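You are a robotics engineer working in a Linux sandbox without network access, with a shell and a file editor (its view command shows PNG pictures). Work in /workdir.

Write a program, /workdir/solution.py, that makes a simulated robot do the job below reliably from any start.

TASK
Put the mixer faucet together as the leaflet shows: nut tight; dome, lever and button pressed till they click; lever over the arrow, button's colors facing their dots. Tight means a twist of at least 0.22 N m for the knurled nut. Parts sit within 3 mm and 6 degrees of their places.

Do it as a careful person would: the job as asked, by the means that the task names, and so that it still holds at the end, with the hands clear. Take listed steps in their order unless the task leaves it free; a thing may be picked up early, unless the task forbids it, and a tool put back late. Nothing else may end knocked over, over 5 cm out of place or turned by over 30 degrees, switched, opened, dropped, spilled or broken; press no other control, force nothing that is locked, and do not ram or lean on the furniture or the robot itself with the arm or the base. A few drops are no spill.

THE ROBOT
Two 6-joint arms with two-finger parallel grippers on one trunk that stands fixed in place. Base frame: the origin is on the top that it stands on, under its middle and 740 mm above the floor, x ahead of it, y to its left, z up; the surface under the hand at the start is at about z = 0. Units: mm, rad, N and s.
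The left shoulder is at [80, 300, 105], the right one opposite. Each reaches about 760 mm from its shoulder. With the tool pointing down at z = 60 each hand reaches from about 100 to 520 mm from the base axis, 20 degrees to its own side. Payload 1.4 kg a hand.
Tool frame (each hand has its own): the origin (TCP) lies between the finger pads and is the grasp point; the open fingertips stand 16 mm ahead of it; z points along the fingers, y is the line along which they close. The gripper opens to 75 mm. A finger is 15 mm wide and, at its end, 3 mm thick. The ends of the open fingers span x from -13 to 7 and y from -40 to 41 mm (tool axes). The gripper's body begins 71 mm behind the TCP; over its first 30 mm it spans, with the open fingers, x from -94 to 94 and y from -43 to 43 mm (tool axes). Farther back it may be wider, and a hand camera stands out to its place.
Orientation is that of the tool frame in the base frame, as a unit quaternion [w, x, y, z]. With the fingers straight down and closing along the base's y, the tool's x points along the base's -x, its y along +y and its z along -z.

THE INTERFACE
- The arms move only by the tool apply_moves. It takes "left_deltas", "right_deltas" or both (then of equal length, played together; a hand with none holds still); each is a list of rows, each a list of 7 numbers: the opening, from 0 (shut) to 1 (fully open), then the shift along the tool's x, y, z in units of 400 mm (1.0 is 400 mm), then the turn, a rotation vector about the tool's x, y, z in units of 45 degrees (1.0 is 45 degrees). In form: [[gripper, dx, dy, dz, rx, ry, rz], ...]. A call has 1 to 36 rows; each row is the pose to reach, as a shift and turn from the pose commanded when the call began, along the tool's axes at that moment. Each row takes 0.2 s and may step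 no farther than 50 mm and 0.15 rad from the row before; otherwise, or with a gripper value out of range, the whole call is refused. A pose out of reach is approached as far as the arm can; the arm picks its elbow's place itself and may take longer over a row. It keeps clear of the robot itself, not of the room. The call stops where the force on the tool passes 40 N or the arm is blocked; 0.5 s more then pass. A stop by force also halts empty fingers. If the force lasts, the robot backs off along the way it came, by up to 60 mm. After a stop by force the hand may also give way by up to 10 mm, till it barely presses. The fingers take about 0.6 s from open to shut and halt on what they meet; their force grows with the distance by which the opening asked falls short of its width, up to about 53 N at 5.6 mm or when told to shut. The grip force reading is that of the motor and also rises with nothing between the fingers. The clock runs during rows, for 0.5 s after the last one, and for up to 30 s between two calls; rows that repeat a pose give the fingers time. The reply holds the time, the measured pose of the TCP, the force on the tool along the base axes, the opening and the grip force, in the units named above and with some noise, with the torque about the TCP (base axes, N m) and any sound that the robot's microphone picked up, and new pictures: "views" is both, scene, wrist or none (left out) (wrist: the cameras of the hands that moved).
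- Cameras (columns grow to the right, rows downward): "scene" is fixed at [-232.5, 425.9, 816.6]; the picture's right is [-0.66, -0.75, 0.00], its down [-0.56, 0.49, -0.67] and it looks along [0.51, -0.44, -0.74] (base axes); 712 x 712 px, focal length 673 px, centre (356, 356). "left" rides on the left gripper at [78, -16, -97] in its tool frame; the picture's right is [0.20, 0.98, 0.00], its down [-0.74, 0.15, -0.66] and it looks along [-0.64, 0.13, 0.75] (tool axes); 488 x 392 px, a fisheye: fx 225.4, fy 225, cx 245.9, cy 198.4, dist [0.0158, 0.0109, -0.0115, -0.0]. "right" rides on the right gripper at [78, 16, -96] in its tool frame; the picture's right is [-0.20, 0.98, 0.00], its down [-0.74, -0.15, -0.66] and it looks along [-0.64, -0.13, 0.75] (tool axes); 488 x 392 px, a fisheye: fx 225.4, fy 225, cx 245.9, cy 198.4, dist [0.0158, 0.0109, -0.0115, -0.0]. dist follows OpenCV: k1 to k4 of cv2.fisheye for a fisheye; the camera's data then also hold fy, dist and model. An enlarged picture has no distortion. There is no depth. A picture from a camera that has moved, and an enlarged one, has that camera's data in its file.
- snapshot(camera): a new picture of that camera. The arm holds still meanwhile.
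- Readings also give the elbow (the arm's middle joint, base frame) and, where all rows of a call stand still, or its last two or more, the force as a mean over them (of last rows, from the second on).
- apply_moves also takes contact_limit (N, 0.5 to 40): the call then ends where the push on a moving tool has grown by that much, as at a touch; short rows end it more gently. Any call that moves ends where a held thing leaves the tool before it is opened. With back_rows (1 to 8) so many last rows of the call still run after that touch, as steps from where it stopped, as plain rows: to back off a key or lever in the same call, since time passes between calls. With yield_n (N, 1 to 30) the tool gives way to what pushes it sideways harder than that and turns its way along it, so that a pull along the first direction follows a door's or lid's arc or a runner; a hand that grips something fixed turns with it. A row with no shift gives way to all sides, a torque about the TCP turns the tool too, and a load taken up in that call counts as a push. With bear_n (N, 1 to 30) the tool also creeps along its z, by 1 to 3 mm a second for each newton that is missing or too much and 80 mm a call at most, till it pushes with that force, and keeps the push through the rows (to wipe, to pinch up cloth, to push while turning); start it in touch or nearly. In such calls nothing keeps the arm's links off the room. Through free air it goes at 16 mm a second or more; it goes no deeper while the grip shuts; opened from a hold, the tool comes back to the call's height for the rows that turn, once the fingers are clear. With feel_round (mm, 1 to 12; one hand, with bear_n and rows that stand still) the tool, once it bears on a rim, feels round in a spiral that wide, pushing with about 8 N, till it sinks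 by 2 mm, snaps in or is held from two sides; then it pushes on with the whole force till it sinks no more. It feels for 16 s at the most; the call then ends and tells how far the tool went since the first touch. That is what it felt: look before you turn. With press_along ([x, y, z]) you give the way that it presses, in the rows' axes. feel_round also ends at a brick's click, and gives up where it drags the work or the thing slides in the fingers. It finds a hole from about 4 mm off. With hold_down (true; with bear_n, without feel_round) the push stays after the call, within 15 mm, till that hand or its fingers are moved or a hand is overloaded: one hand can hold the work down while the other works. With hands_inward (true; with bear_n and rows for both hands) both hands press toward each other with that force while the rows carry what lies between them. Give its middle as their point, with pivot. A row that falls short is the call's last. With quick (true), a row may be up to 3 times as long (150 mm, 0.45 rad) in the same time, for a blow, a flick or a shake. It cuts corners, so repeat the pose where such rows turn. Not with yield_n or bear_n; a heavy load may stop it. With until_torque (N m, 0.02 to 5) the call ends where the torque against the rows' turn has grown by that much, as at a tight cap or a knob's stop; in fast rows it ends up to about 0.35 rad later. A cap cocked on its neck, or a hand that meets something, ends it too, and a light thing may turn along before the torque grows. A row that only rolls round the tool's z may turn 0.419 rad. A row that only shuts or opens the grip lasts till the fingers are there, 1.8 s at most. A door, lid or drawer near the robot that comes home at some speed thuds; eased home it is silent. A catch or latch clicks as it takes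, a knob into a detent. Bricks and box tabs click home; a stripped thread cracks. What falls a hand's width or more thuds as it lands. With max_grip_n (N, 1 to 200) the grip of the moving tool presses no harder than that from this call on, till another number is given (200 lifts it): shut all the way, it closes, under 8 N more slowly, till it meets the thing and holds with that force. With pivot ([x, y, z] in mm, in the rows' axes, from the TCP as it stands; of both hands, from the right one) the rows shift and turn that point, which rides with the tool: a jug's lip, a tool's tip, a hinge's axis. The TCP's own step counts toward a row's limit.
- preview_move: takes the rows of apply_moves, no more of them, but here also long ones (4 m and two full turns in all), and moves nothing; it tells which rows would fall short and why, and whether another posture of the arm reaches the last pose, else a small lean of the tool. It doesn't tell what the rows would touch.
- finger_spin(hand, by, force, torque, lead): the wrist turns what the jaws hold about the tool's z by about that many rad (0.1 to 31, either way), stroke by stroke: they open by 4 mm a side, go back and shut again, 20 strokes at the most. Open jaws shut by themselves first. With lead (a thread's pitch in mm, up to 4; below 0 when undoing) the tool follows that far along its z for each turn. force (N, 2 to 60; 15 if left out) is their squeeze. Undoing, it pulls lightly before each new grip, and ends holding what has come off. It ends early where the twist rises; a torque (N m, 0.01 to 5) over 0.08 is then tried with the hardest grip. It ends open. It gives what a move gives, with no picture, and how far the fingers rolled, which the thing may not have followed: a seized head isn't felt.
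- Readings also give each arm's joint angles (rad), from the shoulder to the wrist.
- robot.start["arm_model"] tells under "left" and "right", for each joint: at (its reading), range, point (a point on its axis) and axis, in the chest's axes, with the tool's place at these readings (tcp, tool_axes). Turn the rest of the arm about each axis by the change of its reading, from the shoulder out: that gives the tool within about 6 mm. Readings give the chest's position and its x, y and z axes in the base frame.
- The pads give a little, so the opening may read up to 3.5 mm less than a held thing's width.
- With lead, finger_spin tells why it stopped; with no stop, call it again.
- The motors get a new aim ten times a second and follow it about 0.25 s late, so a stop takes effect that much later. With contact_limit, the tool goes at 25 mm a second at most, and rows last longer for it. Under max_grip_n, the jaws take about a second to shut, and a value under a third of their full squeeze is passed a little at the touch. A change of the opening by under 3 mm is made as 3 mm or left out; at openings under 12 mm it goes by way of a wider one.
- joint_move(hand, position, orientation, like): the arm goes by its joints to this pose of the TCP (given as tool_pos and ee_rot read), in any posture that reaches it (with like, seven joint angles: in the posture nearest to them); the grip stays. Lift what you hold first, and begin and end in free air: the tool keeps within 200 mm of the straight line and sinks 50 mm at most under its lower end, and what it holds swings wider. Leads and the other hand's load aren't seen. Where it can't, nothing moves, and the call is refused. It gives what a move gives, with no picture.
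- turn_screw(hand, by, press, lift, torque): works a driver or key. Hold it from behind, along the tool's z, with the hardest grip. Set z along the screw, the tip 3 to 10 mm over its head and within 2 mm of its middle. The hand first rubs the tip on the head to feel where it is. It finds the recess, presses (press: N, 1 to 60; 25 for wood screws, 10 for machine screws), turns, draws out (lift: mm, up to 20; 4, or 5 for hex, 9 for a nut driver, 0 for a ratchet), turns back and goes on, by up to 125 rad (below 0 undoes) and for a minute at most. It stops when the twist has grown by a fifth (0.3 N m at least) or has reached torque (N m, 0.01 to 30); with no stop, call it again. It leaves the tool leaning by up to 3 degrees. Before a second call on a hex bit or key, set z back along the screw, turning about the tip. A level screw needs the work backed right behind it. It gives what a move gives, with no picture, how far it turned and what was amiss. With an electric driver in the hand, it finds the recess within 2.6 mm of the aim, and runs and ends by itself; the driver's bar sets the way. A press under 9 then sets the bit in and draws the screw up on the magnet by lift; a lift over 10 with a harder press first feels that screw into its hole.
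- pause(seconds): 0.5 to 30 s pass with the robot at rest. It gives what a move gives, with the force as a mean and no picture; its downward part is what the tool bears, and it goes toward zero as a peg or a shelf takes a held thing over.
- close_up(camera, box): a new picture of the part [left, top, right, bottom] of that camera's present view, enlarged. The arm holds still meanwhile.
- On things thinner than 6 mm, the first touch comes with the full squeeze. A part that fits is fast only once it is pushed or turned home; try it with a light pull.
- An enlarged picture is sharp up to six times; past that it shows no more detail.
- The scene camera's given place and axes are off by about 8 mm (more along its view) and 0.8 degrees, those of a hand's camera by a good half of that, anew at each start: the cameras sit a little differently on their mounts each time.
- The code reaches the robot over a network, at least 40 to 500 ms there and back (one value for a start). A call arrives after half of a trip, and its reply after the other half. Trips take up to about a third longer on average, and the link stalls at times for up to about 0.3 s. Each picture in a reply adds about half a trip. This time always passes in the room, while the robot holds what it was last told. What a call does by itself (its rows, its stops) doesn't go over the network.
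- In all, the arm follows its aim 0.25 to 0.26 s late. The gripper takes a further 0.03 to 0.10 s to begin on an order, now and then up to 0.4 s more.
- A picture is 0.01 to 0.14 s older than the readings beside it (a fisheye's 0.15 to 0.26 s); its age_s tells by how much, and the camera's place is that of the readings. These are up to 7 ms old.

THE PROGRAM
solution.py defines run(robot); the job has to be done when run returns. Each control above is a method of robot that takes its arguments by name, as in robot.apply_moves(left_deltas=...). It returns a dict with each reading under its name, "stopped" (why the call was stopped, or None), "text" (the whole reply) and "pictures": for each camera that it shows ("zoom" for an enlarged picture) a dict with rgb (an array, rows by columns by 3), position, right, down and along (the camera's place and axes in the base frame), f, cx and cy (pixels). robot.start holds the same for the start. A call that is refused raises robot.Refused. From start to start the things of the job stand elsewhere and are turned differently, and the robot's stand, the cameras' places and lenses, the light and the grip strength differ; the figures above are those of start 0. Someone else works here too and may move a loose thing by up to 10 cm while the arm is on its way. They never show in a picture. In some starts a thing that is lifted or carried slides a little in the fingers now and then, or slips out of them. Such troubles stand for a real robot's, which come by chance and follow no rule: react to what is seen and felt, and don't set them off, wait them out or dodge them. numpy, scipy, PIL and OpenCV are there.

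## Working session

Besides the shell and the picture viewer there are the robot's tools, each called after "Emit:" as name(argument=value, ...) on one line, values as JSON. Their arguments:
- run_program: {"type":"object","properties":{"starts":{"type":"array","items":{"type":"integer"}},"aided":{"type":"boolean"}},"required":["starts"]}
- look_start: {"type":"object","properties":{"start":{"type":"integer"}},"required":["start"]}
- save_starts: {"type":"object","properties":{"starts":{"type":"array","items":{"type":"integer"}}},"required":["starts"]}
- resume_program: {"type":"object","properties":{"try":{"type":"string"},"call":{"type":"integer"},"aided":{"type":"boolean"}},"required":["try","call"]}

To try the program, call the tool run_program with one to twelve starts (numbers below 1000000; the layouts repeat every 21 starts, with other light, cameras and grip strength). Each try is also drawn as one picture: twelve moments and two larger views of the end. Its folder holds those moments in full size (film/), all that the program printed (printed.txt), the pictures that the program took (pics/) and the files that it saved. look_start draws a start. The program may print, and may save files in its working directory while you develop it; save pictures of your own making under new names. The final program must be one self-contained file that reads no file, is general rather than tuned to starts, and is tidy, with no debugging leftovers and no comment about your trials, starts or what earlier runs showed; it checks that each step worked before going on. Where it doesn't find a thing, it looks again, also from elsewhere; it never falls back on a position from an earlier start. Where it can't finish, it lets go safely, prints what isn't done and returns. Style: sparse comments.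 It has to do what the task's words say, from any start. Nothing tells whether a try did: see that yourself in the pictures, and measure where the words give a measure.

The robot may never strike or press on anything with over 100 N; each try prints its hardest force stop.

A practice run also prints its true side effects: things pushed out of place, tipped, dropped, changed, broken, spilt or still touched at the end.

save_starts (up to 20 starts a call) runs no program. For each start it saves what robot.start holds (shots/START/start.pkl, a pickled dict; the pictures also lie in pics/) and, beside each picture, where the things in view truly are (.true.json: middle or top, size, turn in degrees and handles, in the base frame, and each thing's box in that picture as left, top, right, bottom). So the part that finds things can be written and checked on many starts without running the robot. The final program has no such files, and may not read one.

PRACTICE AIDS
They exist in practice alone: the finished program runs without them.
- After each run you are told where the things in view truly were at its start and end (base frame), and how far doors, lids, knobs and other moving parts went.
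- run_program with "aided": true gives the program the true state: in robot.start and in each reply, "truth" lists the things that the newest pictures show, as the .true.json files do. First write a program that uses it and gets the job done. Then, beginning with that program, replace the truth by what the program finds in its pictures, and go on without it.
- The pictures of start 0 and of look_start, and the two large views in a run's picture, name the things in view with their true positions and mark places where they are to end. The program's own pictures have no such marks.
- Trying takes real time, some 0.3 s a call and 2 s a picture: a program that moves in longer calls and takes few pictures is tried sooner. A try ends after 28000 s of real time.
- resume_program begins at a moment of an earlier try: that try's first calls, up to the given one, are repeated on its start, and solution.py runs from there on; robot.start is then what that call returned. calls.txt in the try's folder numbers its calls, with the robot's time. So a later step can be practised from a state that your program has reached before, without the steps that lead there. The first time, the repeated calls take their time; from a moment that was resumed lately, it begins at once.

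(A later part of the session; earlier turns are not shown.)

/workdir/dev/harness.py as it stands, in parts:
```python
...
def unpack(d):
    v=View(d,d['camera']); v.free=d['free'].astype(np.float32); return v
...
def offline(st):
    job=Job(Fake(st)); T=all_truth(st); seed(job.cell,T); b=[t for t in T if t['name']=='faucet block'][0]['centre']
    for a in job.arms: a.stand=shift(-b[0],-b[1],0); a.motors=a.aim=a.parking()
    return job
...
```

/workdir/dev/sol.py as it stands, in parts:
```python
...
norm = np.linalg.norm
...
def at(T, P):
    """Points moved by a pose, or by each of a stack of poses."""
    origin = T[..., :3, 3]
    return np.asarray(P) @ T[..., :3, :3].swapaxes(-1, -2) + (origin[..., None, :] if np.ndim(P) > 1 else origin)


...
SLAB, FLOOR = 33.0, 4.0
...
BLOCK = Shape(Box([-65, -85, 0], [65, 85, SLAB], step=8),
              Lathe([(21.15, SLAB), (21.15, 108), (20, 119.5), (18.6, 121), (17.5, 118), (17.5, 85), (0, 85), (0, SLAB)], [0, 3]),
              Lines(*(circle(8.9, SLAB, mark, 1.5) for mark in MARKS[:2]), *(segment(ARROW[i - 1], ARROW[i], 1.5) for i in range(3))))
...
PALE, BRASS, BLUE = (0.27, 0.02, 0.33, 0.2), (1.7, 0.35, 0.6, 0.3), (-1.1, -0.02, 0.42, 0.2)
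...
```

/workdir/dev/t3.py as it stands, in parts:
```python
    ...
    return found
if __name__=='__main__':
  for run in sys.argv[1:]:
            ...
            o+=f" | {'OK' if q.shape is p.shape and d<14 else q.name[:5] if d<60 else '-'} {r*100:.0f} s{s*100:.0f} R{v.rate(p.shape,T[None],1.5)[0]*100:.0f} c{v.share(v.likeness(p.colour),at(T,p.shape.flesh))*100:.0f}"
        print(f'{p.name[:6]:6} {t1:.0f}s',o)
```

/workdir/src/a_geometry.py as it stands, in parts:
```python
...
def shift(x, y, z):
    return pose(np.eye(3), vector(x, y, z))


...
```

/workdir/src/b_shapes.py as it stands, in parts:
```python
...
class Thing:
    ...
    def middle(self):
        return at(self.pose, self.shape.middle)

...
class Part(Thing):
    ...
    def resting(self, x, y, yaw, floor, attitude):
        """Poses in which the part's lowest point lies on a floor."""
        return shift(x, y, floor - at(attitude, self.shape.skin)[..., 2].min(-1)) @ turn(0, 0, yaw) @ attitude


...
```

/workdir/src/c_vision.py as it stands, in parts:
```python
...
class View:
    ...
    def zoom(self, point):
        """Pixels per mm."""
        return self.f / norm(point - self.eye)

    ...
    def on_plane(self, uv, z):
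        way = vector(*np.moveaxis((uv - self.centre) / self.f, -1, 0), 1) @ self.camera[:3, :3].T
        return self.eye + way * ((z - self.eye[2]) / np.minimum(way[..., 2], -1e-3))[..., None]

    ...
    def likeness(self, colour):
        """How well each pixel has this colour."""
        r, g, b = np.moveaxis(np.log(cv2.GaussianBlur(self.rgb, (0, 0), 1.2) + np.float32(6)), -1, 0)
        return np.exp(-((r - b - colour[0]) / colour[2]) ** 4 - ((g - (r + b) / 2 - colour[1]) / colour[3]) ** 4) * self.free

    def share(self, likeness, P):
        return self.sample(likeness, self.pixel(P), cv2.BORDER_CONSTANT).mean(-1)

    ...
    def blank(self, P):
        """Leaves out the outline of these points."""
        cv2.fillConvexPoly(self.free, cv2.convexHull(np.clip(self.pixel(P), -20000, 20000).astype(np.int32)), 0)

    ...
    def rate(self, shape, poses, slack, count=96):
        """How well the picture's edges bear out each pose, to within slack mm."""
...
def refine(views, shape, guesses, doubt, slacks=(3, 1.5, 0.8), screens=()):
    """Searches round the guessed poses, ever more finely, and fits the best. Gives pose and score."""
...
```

View /tmp/m2.png

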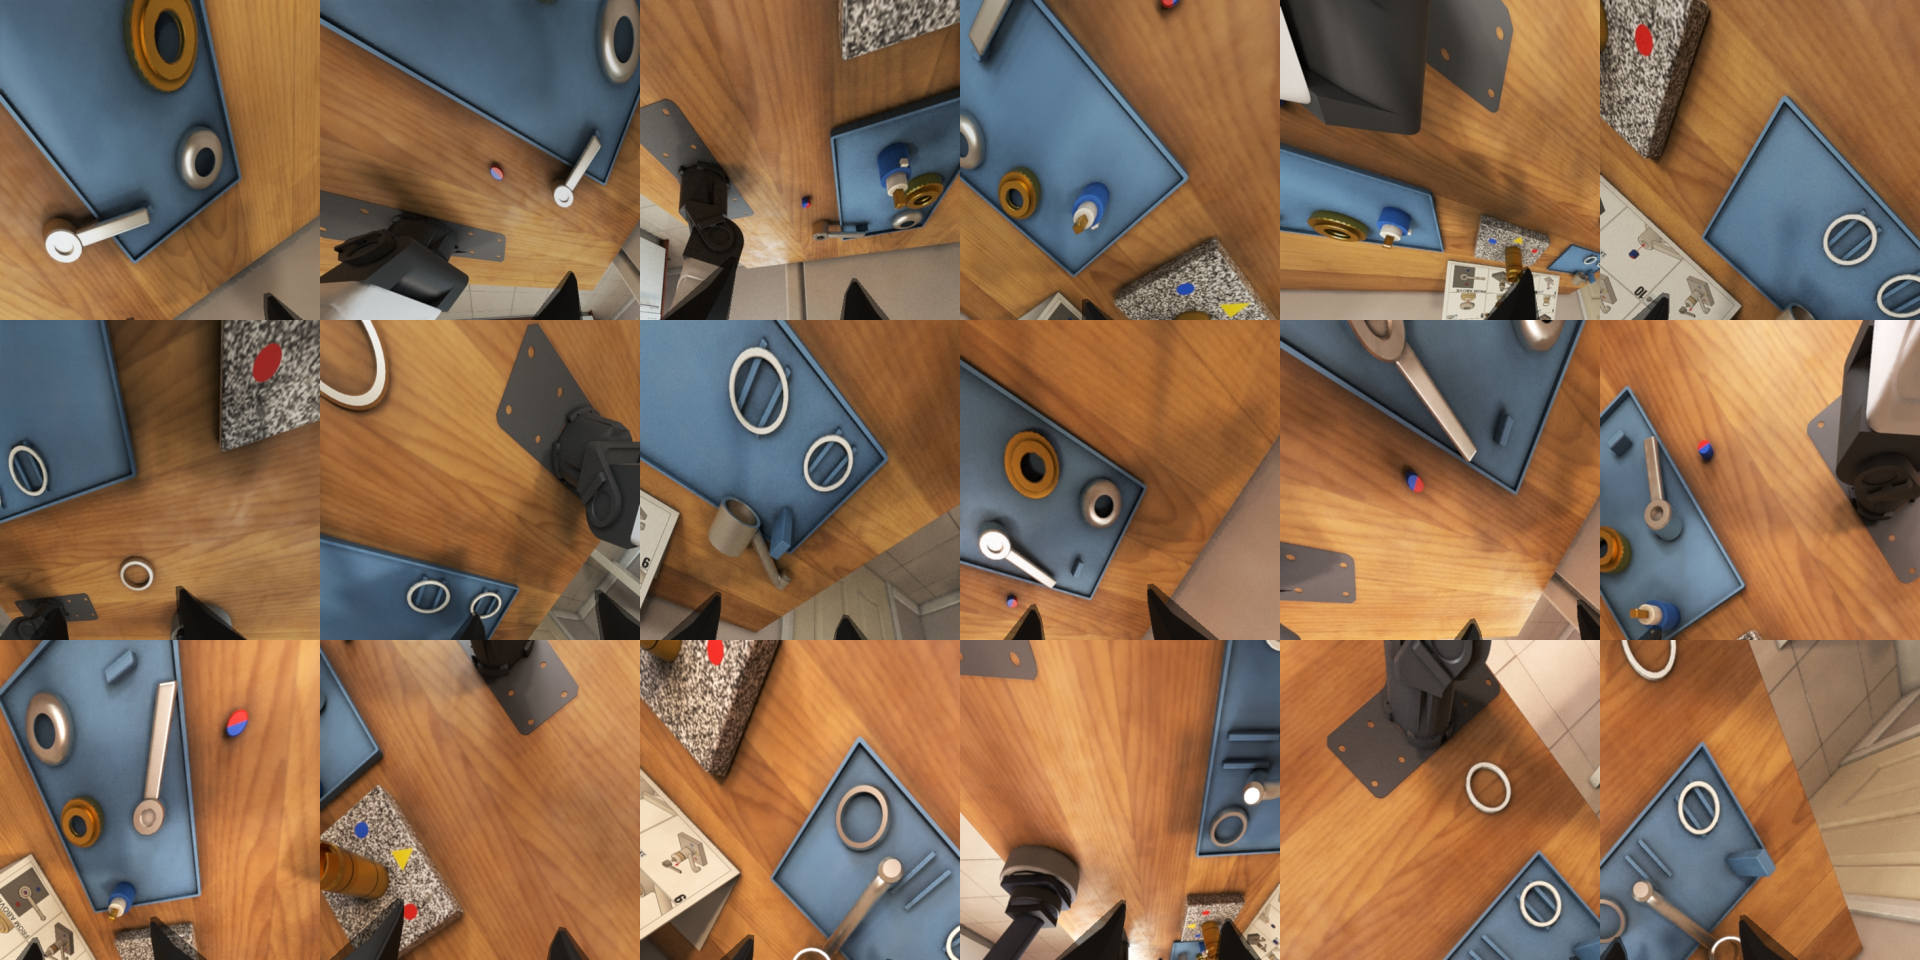

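View /tmp/m1.png

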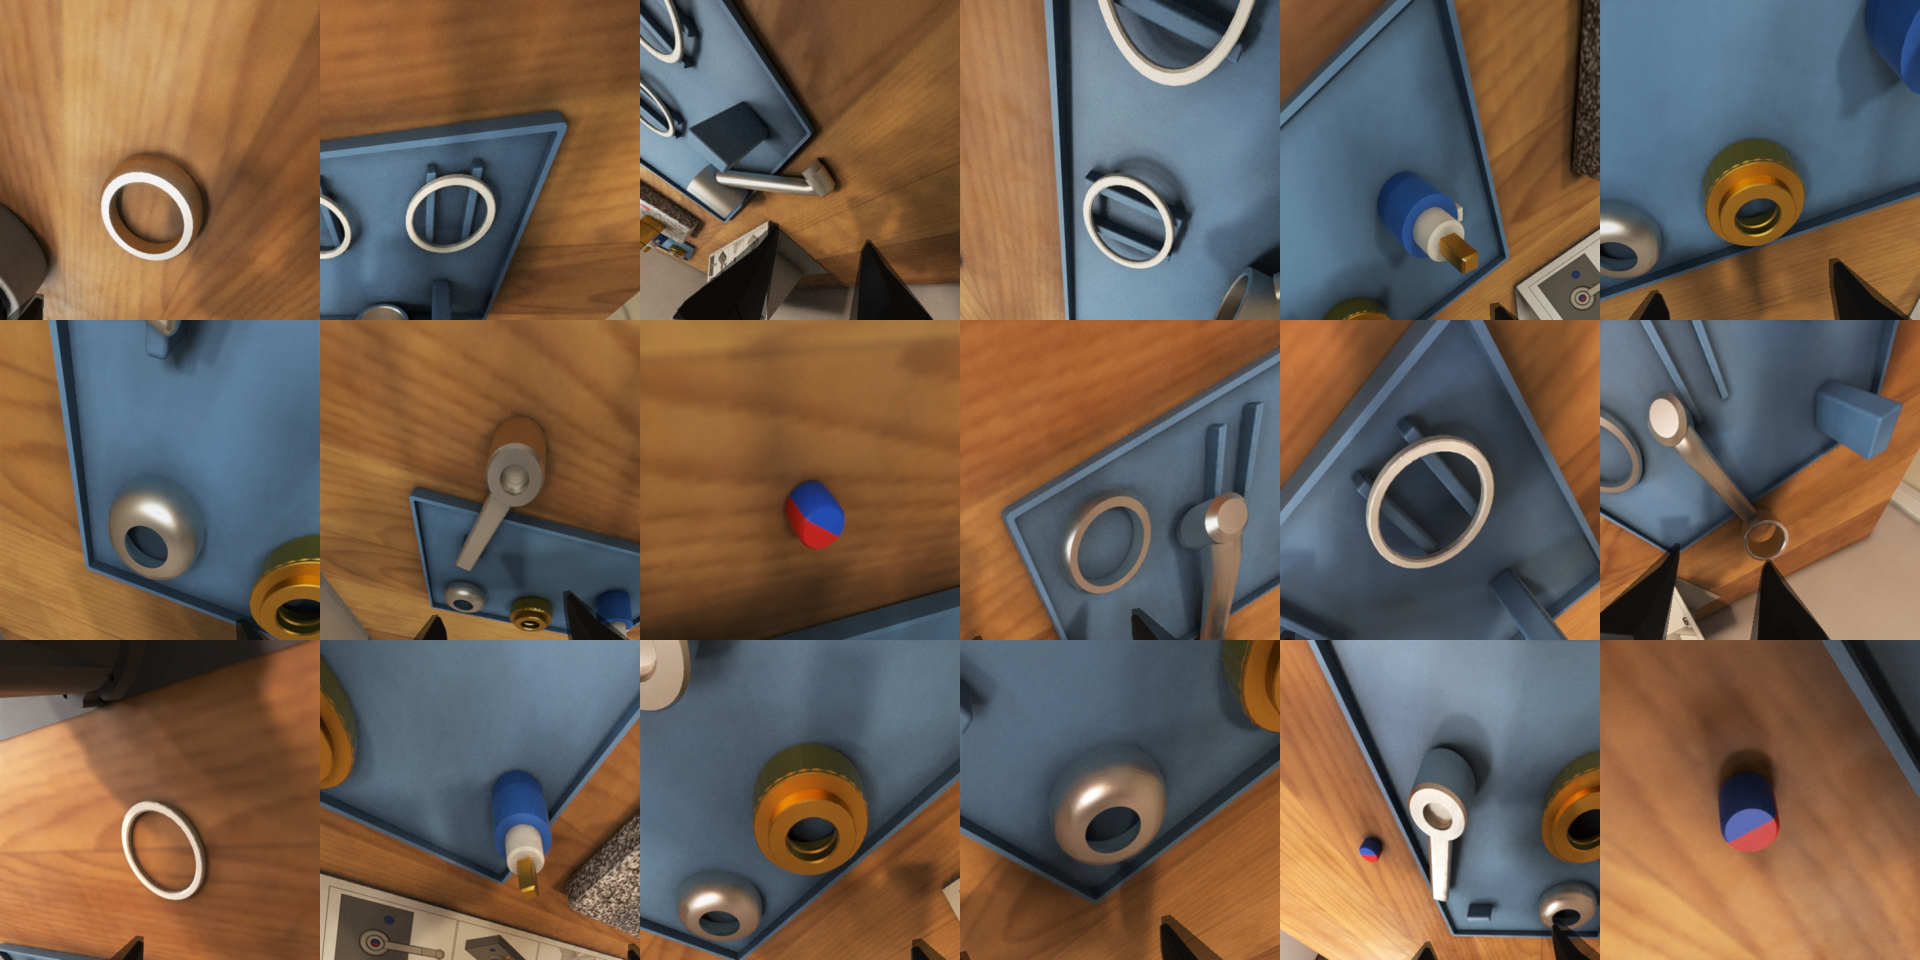

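```bash
cd /workdir/dev; cat > t5.py <<'E'
from harness import *
def prep(v):
    v.blank(BLOCK.skin[BLOCK.skin[:,2]<34]); v.blank(BLOCK.skin[BLOCK.skin[:,2]>34]); return v
def load(run,kind='tiles'):
    st=int(run.split('start')[-1]); job=offline(st); d=pickle.load(open(f'/workdir/runs/{run}/{kind}.pkl','rb'))
    return job,[prep(unpack(p)) for p,_ in d],[n for _,n in d]
def patches(view,colour):
    like=view.likeness(colour); k=int(90*view.zoom(view.on_plane(np.array([244.,244]),0)))|1
    return like*np.clip(3.5-5*cv2.blur(like,(k,k)),0,1)
def sightings(c,view,part,n=30000):
    like=patches(view,part.colour); uv=np.argwhere(cv2.erode(like,np.ones((3,3)))>0.5)[:,::-1]
    P=view.on_plane(uv,20); uv=uv[(abs(P[:,:2]-[-45,0])<[215,550]).all(1)&(norm(P-view.eye,axis=1)<520)]
    if len(uv)<10: return []
    n=min(n,len(uv)*(2+10*part.keyed)); out=[]
    for rest in part.rests:
        poses=part.resting(0,0,c.dice.uniform(0,2*np.pi,n),FLOOR,rest)
        anchors=at(poses,c.dice.choice(part.shape.flesh,(n,1)))[:,0]
        poses=shift(*(view.on_plane(c.dice.choice(uv,n),anchors[:,2])-anchors).T)@poses
        poses=poses[np.argsort(-view.rate(part.shape,poses,5,24)-.3*view.share(like,at(poses,part.shape.flesh[:10])))[:500]]
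        out.append(poses)
    poses=np.concatenate(out); s=view.rate(part.shape,poses,4)+.3*view.share(like,at(poses,part.shape.flesh)); found=[]
    for _ in range(3):
        k=s.argmax(); near=norm(at(poses,part.shape.middle)-at(poses[k],part.shape.middle),axis=1)<25
        if s[k]>0: found.append((s[k],view,poses[near][np.argsort(-s[near])[:12]])); s=np.where(near,0,s)
    return found
def show(job,p,C):
    o=''
    for r,v,G in C:
        T,s=refine([v],p.shape,G,[.08,.08,.1,2.5,2.5,3]); m=at(T,p.shape.middle)
        q=min(job.parts,key=lambda q:norm(q.middle()-m)); d=norm(q.middle()-m)
        o+=f" | {'OK' if q.shape is p.shape and d<14 else q.name[:5] if d<60 else str(m[:2].astype(int))} {r*100:.0f} s{s*100:.0f} R{v.rate(p.shape,T[None],1.2)[0]*100:.0f} c{v.share(v.likeness(p.colour),at(T,p.shape.flesh))*100:.0f}"
    return o
if __name__=='__main__':
  for run in sys.argv[2:]:
    job,views,names=load(run,sys.argv[1]); c=job.cell; print(run)
    for p in job.parts[:3]+job.parts[4:]:
        if sys.argv[1]=='tiles' and p.colour is not PALE: continue
        t=time.time(); C=sorted([x for v in views for x in sightings(c,v,p)],key=lambda x:-x[0])[:6 if p.colour is PALE else 2]; t1=time.time()-t
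        print(f'{p.name[:6]:6} {t1:.0f}s',show(job,p,C))
E
export OMP_NUM_THREADS=1; (python3 t5.py tiles 029_start2 029_start6 029_start14 029_start19 > o1.txt &  python3 t5.py close 029_start2 029_start6 029_start14 029_start19 > o2.txt; wait); cat o1.txt o2.txt
```

```text
029_start2
foot r 4s  | OK 123 s71 R81 c96 | OK 115 s74 R77 c91 | dome 114 s45 R74 c74 | lower 113 s67 R75 c69 | lower 111 s68 R70 c78 | upper 101 s52 R67 c64
lower  2s  | OK 127 s78 R91 c98 | foot  125 s85 R92 c99 | foot  123 s81 R90 c100 | OK 122 s86 R92 c97 | OK 121 s85 R92 c96 | dome 121 s54 R83 c96
spout  7s  | OK 79 s69 R51 c75 | OK 71 s71 R52 c70 | [ 18 290] 60 s44 R40 c35 | spout 59 s39 R44 c41 | spout 57 s51 R40 c67 | lever 54 s34 R38 c52
dome   1s  | OK 120 s65 R86 c96 | OK 112 s68 R79 c88 | foot  102 s55 R72 c84 | lower 93 s68 R65 c52 | lower 92 s67 R65 c73 | foot  90 s62 R65 c74
lever  6s  | OK 112 s60 R84 c98 | OK 98 s53 R66 c73 | OK 92 s62 R76 c67 | spout 85 s47 R52 c58 | spout 85 s44 R53 c67 | lever 84 s49 R57 c42
029_start6
foot r 3s  | OK 115 s68 R79 c82 | upper 107 s60 R75 c63 | upper 107 s66 R74 c60 | lower 106 s68 R74 c49 | dome 106 s42 R67 c46 | upper 104 s69 R68 c57
lower  2s  | foot  123 s86 R92 c96 | OK 119 s93 R92 c88 | OK 119 s88 R92 c92 | OK 118 s85 R91 c93 | OK 118 s91 R93 c91 | OK 117 s82 R92 c89
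spout  7s  | OK 74 s65 R59 c92 | [130 286] 59 s59 R44 c52 | spout 56 s35 R28 c78 | [ -11 -361] 56 s32 R40 c39 | lever 54 s56 R35 c37 | lever 54 s61 R46 c26
dome   1s  | OK 120 s64 R74 c89 | OK 98 s74 R66 c62 | foot  95 s69 R67 c68 | lower 93 s55 R53 c62 | upper 93 s58 R60 c65 | upper 92 s42 R66 c36
lever  5s  | OK 95 s68 R75 c58 | OK 88 s60 R64 c73 | [190 262] 80 s49 R55 c98 | [-242  478] 79 s54 R42 c94 | butto 79 s60 R71 c17 | dome 78 s68 R61 c71
029_start14
foot r 4s  | OK 115 s67 R77 c84 | OK 111 s71 R82 c79 | OK 111 s61 R82 c80 | dome 108 s45 R69 c66 | upper 106 s77 R79 c75 | lower 106 s69 R71 c66
lower  2s  | foot  124 s79 R92 c96 | foot  121 s78 R89 c99 | OK 120 s78 R91 c94 | OK 120 s97 R92 c95 | OK 120 s83 R90 c93 | foot  119 s82 R93 c87
spout  7s  | OK 64 s79 R64 c33 | OK 58 s75 R58 c38 | [-116  356] 51 s38 R40 c31 | [  -2 -353] 50 s36 R41 c30 | [ -13 -396] 50 s42 R34 c22 | OK 50 s74 R37 c55
dome   1s  | OK 118 s72 R82 c86 | OK 102 s70 R66 c71 | foot  100 s62 R68 c49 | foot  98 s65 R74 c62 | foot  95 s60 R73 c60 | upper 93 s56 R59 c70
lever  5s  | OK 89 s62 R75 c66 | dome 88 s45 R64 c56 | foot  87 s45 R66 c27 | lower 85 s57 R68 c9 | spout 82 s44 R56 c63 | [193 228] 81 s56 R60 c96
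029_start19
foot r 4s  | OK 112 s77 R82 c78 | dome 105 s42 R75 c58 | lower 102 s71 R74 c45 | upper 99 s64 R70 c56 | lower 99 s65 R69 c55 | dome 96 s45 R69 c65
lower  2s  | foot  123 s83 R90 c93 | OK 115 s86 R87 c80 | dome 114 s42 R78 c72 | OK 114 s89 R88 c79 | OK 114 s97 R90 c72 | OK 111 s82 R88 c72
spout  6s  | OK 69 s76 R57 c57 | OK 65 s81 R56 c23 | [ 72 194] 58 s50 R45 c46 | lever 56 s50 R34 c32 | lever 56 s29 R32 c53 | lever 55 s28 R37 c60
dome   1s  | OK 114 s71 R79 c79 | OK 111 s66 R73 c87 | OK 110 s71 R76 c80 | OK 110 s80 R81 c68 | foot  98 s60 R70 c66 | lower 85 s61 R55 c52
lever  5s  | OK 106 s76 R68 c97 | OK 92 s80 R73 c80 | dome 85 s64 R65 c53 | OK 83 s80 R73 c66 | butto 78 s50 R45 c83 | dome 75 s35 R48 c59
029_start2
foot r 5s  | OK 110 s80 R78 c77 | dome 99 s41 R66 c53 | lower 95 s46 R63 c63 | dome 89 s47 R52 c67 | dome 88 s32 R55 c67 | upper 81 s49 R64 c61
lower  3s  | OK 124 s72 R94 c99 | foot  115 s60 R87 c96 | OK 115 s88 R96 c99 | dome 105 s41 R66 c90 | dome 103 s41 R58 c87 | dome 96 s41 R53 c91
spout  10s  | OK 85 s78 R71 c67 | spout 59 s46 R34 c51 | [203 129] 54 s32 R9 c70 | lever 46 s34 R27 c41 | [ 108 -109] 46 s42 R26 c72 | [ 142 -149] 46 s32 R26 c57
cartri 2s  | OK 93 s89 R84 c65 | cartr 60 s42 R40 c61
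nut    2s  | OK 106 s66 R86 c70 | OK 73 s72 R56 c55
dome   2s  | OK 105 s67 R81 c83 | OK 97 s69 R70 c78 | OK 94 s64 R59 c76 | foot  84 s49 R61 c40 | lower 81 s51 R72 c54 | upper 68 s43 R59 c47
lever  7s  | OK 92 s71 R82 c59 | spout 77 s36 R48 c85 | lever 77 s39 R57 c79 | [ -63 -219] 68 s57 R53 c58 | spout 65 s31 R46 c40 | [133  -3] 64 s47 R33 c83
button 1s  | OK 82 s76 R72 c25 | OK 77 s79 R91 c21
029_start6
foot r 5s  | OK 107 s90 R90 c57 | lower 99 s59 R70 c66 | upper 93 s59 R69 c61 | dome 88 s53 R60 c57 | dome 87 s35 R54 c44 | [ 72 208] 78 s55 R51 c87
lower  2s  | foot  116 s57 R91 c79 | OK 109 s82 R94 c95 | OK 108 s85 R92 c91 | dome 104 s50 R65 c95 | dome 102 s35 R58 c99 | [ 78 199] 85 s35 R51 c82
spout  8s  | spout 85 s68 R62 c79 | [ 83 351] 62 s37 R36 c67 | [ 87 328] 59 s43 R26 c78 | lever 50 s34 R36 c45 | [ 154 -548] 47 s51 R27 c45 | [ 105 -147] 44 s61 R21 c22
cartri 4s  | OK 93 s85 R80 c62 | cartr 66 s52 R47 c90
nut    2s  | OK 104 s70 R86 c69 | OK 90 s78 R67 c47
dome   2s  | OK 108 s83 R75 c80 | OK 102 s68 R75 c81 | foot  90 s43 R64 c41 | lower 80 s60 R69 c44 | upper 79 s56 R72 c30 | OK 79 s73 R61 c54
lever  7s  | OK 100 s76 R83 c79 | [ 97 248] 86 s66 R66 c69 | [ 63 206] 82 s52 R66 c74 | [ 95 285] 81 s58 R68 c71 | lever 78 s55 R58 c70 | lever 74 s58 R57 c65
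button 1s  | OK 83 s74 R84 c17
029_start14
foot r 4s  | OK 107 s81 R86 c61 | upper 100 s61 R71 c70 | upper 97 s55 R69 c60 | lower 96 s60 R65 c60 | lower 94 s51 R66 c67 | dome 89 s33 R52 c71
lower  2s  | foot  116 s62 R89 c97 | OK 115 s82 R95 c93 | OK 114 s84 R93 c96 | OK 113 s81 R94 c100 | OK 113 s82 R92 c97 | OK 110 s84 R91 c85
spout  8s  | OK 73 s74 R66 c40 | spout 50 s46 R41 c29 | spout 49 s39 R33 c28 | lower 46 s55 R42 c6 | [  28 -517] 45 s61 R24 c11 | foot  42 s63 R41 c3
cartri 2s  | OK 99 s90 R85 c58 | cartr 59 s40 R39 c53
nut    1s  | OK 108 s68 R82 c78 | OK 106 s70 R77 c67
dome   2s  | OK 104 s65 R70 c74 | foot  89 s43 R66 c43 | upper 83 s65 R61 c48 | upper 77 s51 R57 c56 | lower 76 s54 R65 c47 | upper 76 s57 R67 c39
lever  6s  | OK 89 s84 R79 c58 | spout 70 s47 R45 c45 | spout 66 s46 R46 c13 | [ 143 -136] 62 s37 R48 c3 | dome 61 s29 R35 c58 | dome 61 s22 R33 c65
button 1s  | OK 90 s76 R92 c21 | OK 88 s78 R92 c12
029_start19
foot r 5s  | OK 104 s91 R90 c58 | dome 102 s47 R59 c67 | lower 99 s67 R70 c63 | upper 98 s63 R69 c46 | dome 97 s41 R58 c67 | lower 96 s51 R62 c59
lower  3s  | OK 112 s82 R85 c82 | dome 111 s41 R67 c96 | foot  111 s63 R84 c95 | OK 110 s87 R91 c84 | dome 110 s43 R66 c75 | OK 106 s88 R89 c71
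spout  10s  | OK 65 s81 R63 c38 | spout 64 s49 R42 c52 | spout 58 s33 R39 c45 | [ 151 -609] 53 s47 R16 c83 | lower 51 s61 R26 c4 | [  16 -609] 50 s67 R45 c25
cartri 3s  | OK 92 s90 R90 c38 | cartr 61 s38 R39 c43
nut    3s  | OK 110 s78 R87 c68 | OK 108 s73 R89 c75
dome   1s  | OK 114 s72 R74 c84 | OK 103 s64 R70 c90 | lower 85 s72 R69 c51 | upper 81 s58 R68 c47 | lower 81 s58 R66 c47 | foot  81 s44 R57 c37
lever  6s  | OK 82 s74 R79 c69 | lever 80 s34 R63 c51 | [ 67 411] 78 s50 R61 c51 | [ -46 -282] 72 s50 R48 c44 | [101 452] 71 s60 R62 c89 | upper 70 s45 R62 c3
button 1s  | OK 82 s64 R83 c15
```

```bash
cd /workdir; grep -v "^ *\[\|^left\|^right" runs/023_start0/log.txt | tail -22 | cut -c1-170; grep -n "push\|snap\|relaxed\|slid" runs/025_start0/log.txt | tail -22 | cut -c1-170
```

```text
start [-0.23  0.55 -0.77]
 grip 53.5 13.0 [-0.15  0.09 -0.06] 537.4
    -54.9 [-0.04  0.01  0.05] [1.7 0.9 4.6] 53.3 [ 0.    0.    0.03 -0.01  0.01  0.01]
    -111.0 [-0.1  -0.05  0.04] [-1.2 -1.1  1.1] 53.3 [0.   0.02 0.   0.02 0.01 0.02]
    -159.6 [ 0.2  -0.05  0.06] [-1.1 -3.3 -0.2] 53.3 [ 0.    0.01  0.    0.   -0.    0.  ]
  spin #4 nut: [ -0.31  -0.51 104.59] yaw 0.0 tilt 0.3 score 0.76
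  truth [([260.0, 13.0, 100.0], -115.0), ([315.0, -13.0, 119.0], -127.0), ([315.0, -13.0, 61.0], -90.0)]
start [-0.64 -0.62 -0.46]
 grip 53.8 14.1 [ 0.1  -0.15 -0.01] 562.9
    -55.1 [-0.07 -0.06  0.04] [0.4 0.7 5.2] 53.8 [-0.    0.    0.02 -0.01  0.    0.01]
    -111.1 [-0.12 -0.08  0.02] [-0.6 -1.3  1.3] 53.8 [0.   0.02 0.   0.01 0.   0.01]
    -159.5 [-0.08  0.13  0.03] [-0.7 -2.   0.6] 53.8 [ 0.    0.02 -0.01  0.01 -0.    0.01]
  spin #5 nut: [ -0.46  -0.38 103.76] yaw 0.0 tilt 0.4 score 0.76
  truth [([260.0, 13.0, 100.0], -115.0), ([315.0, -13.0, 119.0], 73.0), ([315.0, -13.0, 61.0], -90.0)]
start [0.25 0.23 0.62]
 grip 52.6 9.4 [-0.01 -0.01 -0.01] 588.4
    -55.7 [-0.06  0.    0.04] [0.9 0.8 5.2] 52.3 [ 0.    0.    0.03 -0.01  0.01  0.01]
    -111.6 [0.03 0.01 0.06] [0.2 0.4 0.8] 52.3 [0.   0.01 0.01 0.01 0.01 0.01]
    -130.7 [-0.16  0.06  0.04] [0.1 0.5 0.9] 52.3 [0. 0. 0. 0. 0. 0.]
  spin #6 nut: [ -0.21  -0.44 103.09] yaw 0.0 tilt 0.3 score 0.78
  truth [([260.0, 13.0, 100.0], -115.0), ([315.0, -13.0, 118.0], -59.0), ([315.0, -13.0, 61.0], -90.0)]
== CKPT call 322 t=606.5 real=220 wait=214 pics=7 tight
25:  push 12 [ -1.93  -0.74 122.99] yaw 90.9 tilt 0.6 F [ 0.1  0.6 11.7] w 52.8
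26:  push 16 [ -2.48  -0.37 122.11] yaw 91.1 tilt 0.7 F [-0.1  0.  14.8] w 52.8
27:  push 20 [ -3.57  -0.69 121.44] yaw 91.1 tilt 0.9 F [ 0.2  0.4 17. ] w 52.8
28:   [362] heard: snap
29:  push 25 [ -3.87  -2.48 119.31] yaw 91.1 tilt 1.5 F [-1.6  0.2 21.2] w 52.8
30:  push 30 [ -5.64  -2.88 114.19] yaw 91.2 tilt 2.4 F [ 0.3  0.5 24.1] w 52.8
31:  relaxed [ -0.47  -1.02 123.25] yaw 90.8 tilt 0.4 F [-0.5  0.2  0. ] w 52.8
55:    slide 156.9 [  2.26   0.38 157.42] yaw 0.3 tilt 0.2 [ 1.  -1.5 -0.5]
56:    slide 148.4 [  2.53   0.82 149.4 ] yaw 0.4 tilt 0.3 [ 0.7 -2.2 -0.1]
57:    slide 142.0 [  1.85   0.31 143.7 ] yaw 0.0 tilt 0.6 [ 1.2 -2.3  2.2]
58:  slid True [  1.85   0.31 143.7 ] yaw 0.0 tilt 0.6 F [ 1.2 -2.3  2.2] w 33.1
59:== CKPT call 415 t=787.2 real=179 wait=164 pics=15 slid lever
60:  push 3 [  1.83   0.69 143.21] yaw 0.1 tilt 0.7 F [ 0.2 -1.4  3.3] w 33.1
61:  push 6 [  1.57   0.64 142.62] yaw -0.1 tilt 0.9 F [ 0.3 -1.2  5.6] w 33.1
62:  push 9 [  1.62   1.12 142.21] yaw 0.0 tilt 0.6 F [ 0.6 -1.9  8.2] w 33.1
63:  push 12 [  0.8    0.75 141.69] yaw -0.1 tilt 0.5 F [-0.2 -1.8  9.3] w 33.1
64:  push 16 [  0.09   2.06 140.57] yaw -0.2 tilt 0.2 F [-0.2  1.3 11.6] w 33.1
65:  push 20 [ -0.43   2.35 139.85] yaw -0.2 tilt 0.1 F [ 0.3 -0.1 16.4] w 33.1
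66:   [422] heard: snap
67:  push 25 [ -0.81   3.94 136.43] yaw -0.2 tilt 0.6 F [ 1.1 -1.4 20.4] w 33.1
68:  push 30 [ -1.53   3.67 133.07] yaw -0.2 tilt 1.2 F [ 2.2 -1.1 23.1] w 33.1
69:  relaxed [  3.02   0.47 142.33] yaw 0.1 tilt 0.9 F [-0.3 -0.1 -3.7] w 33.1
```

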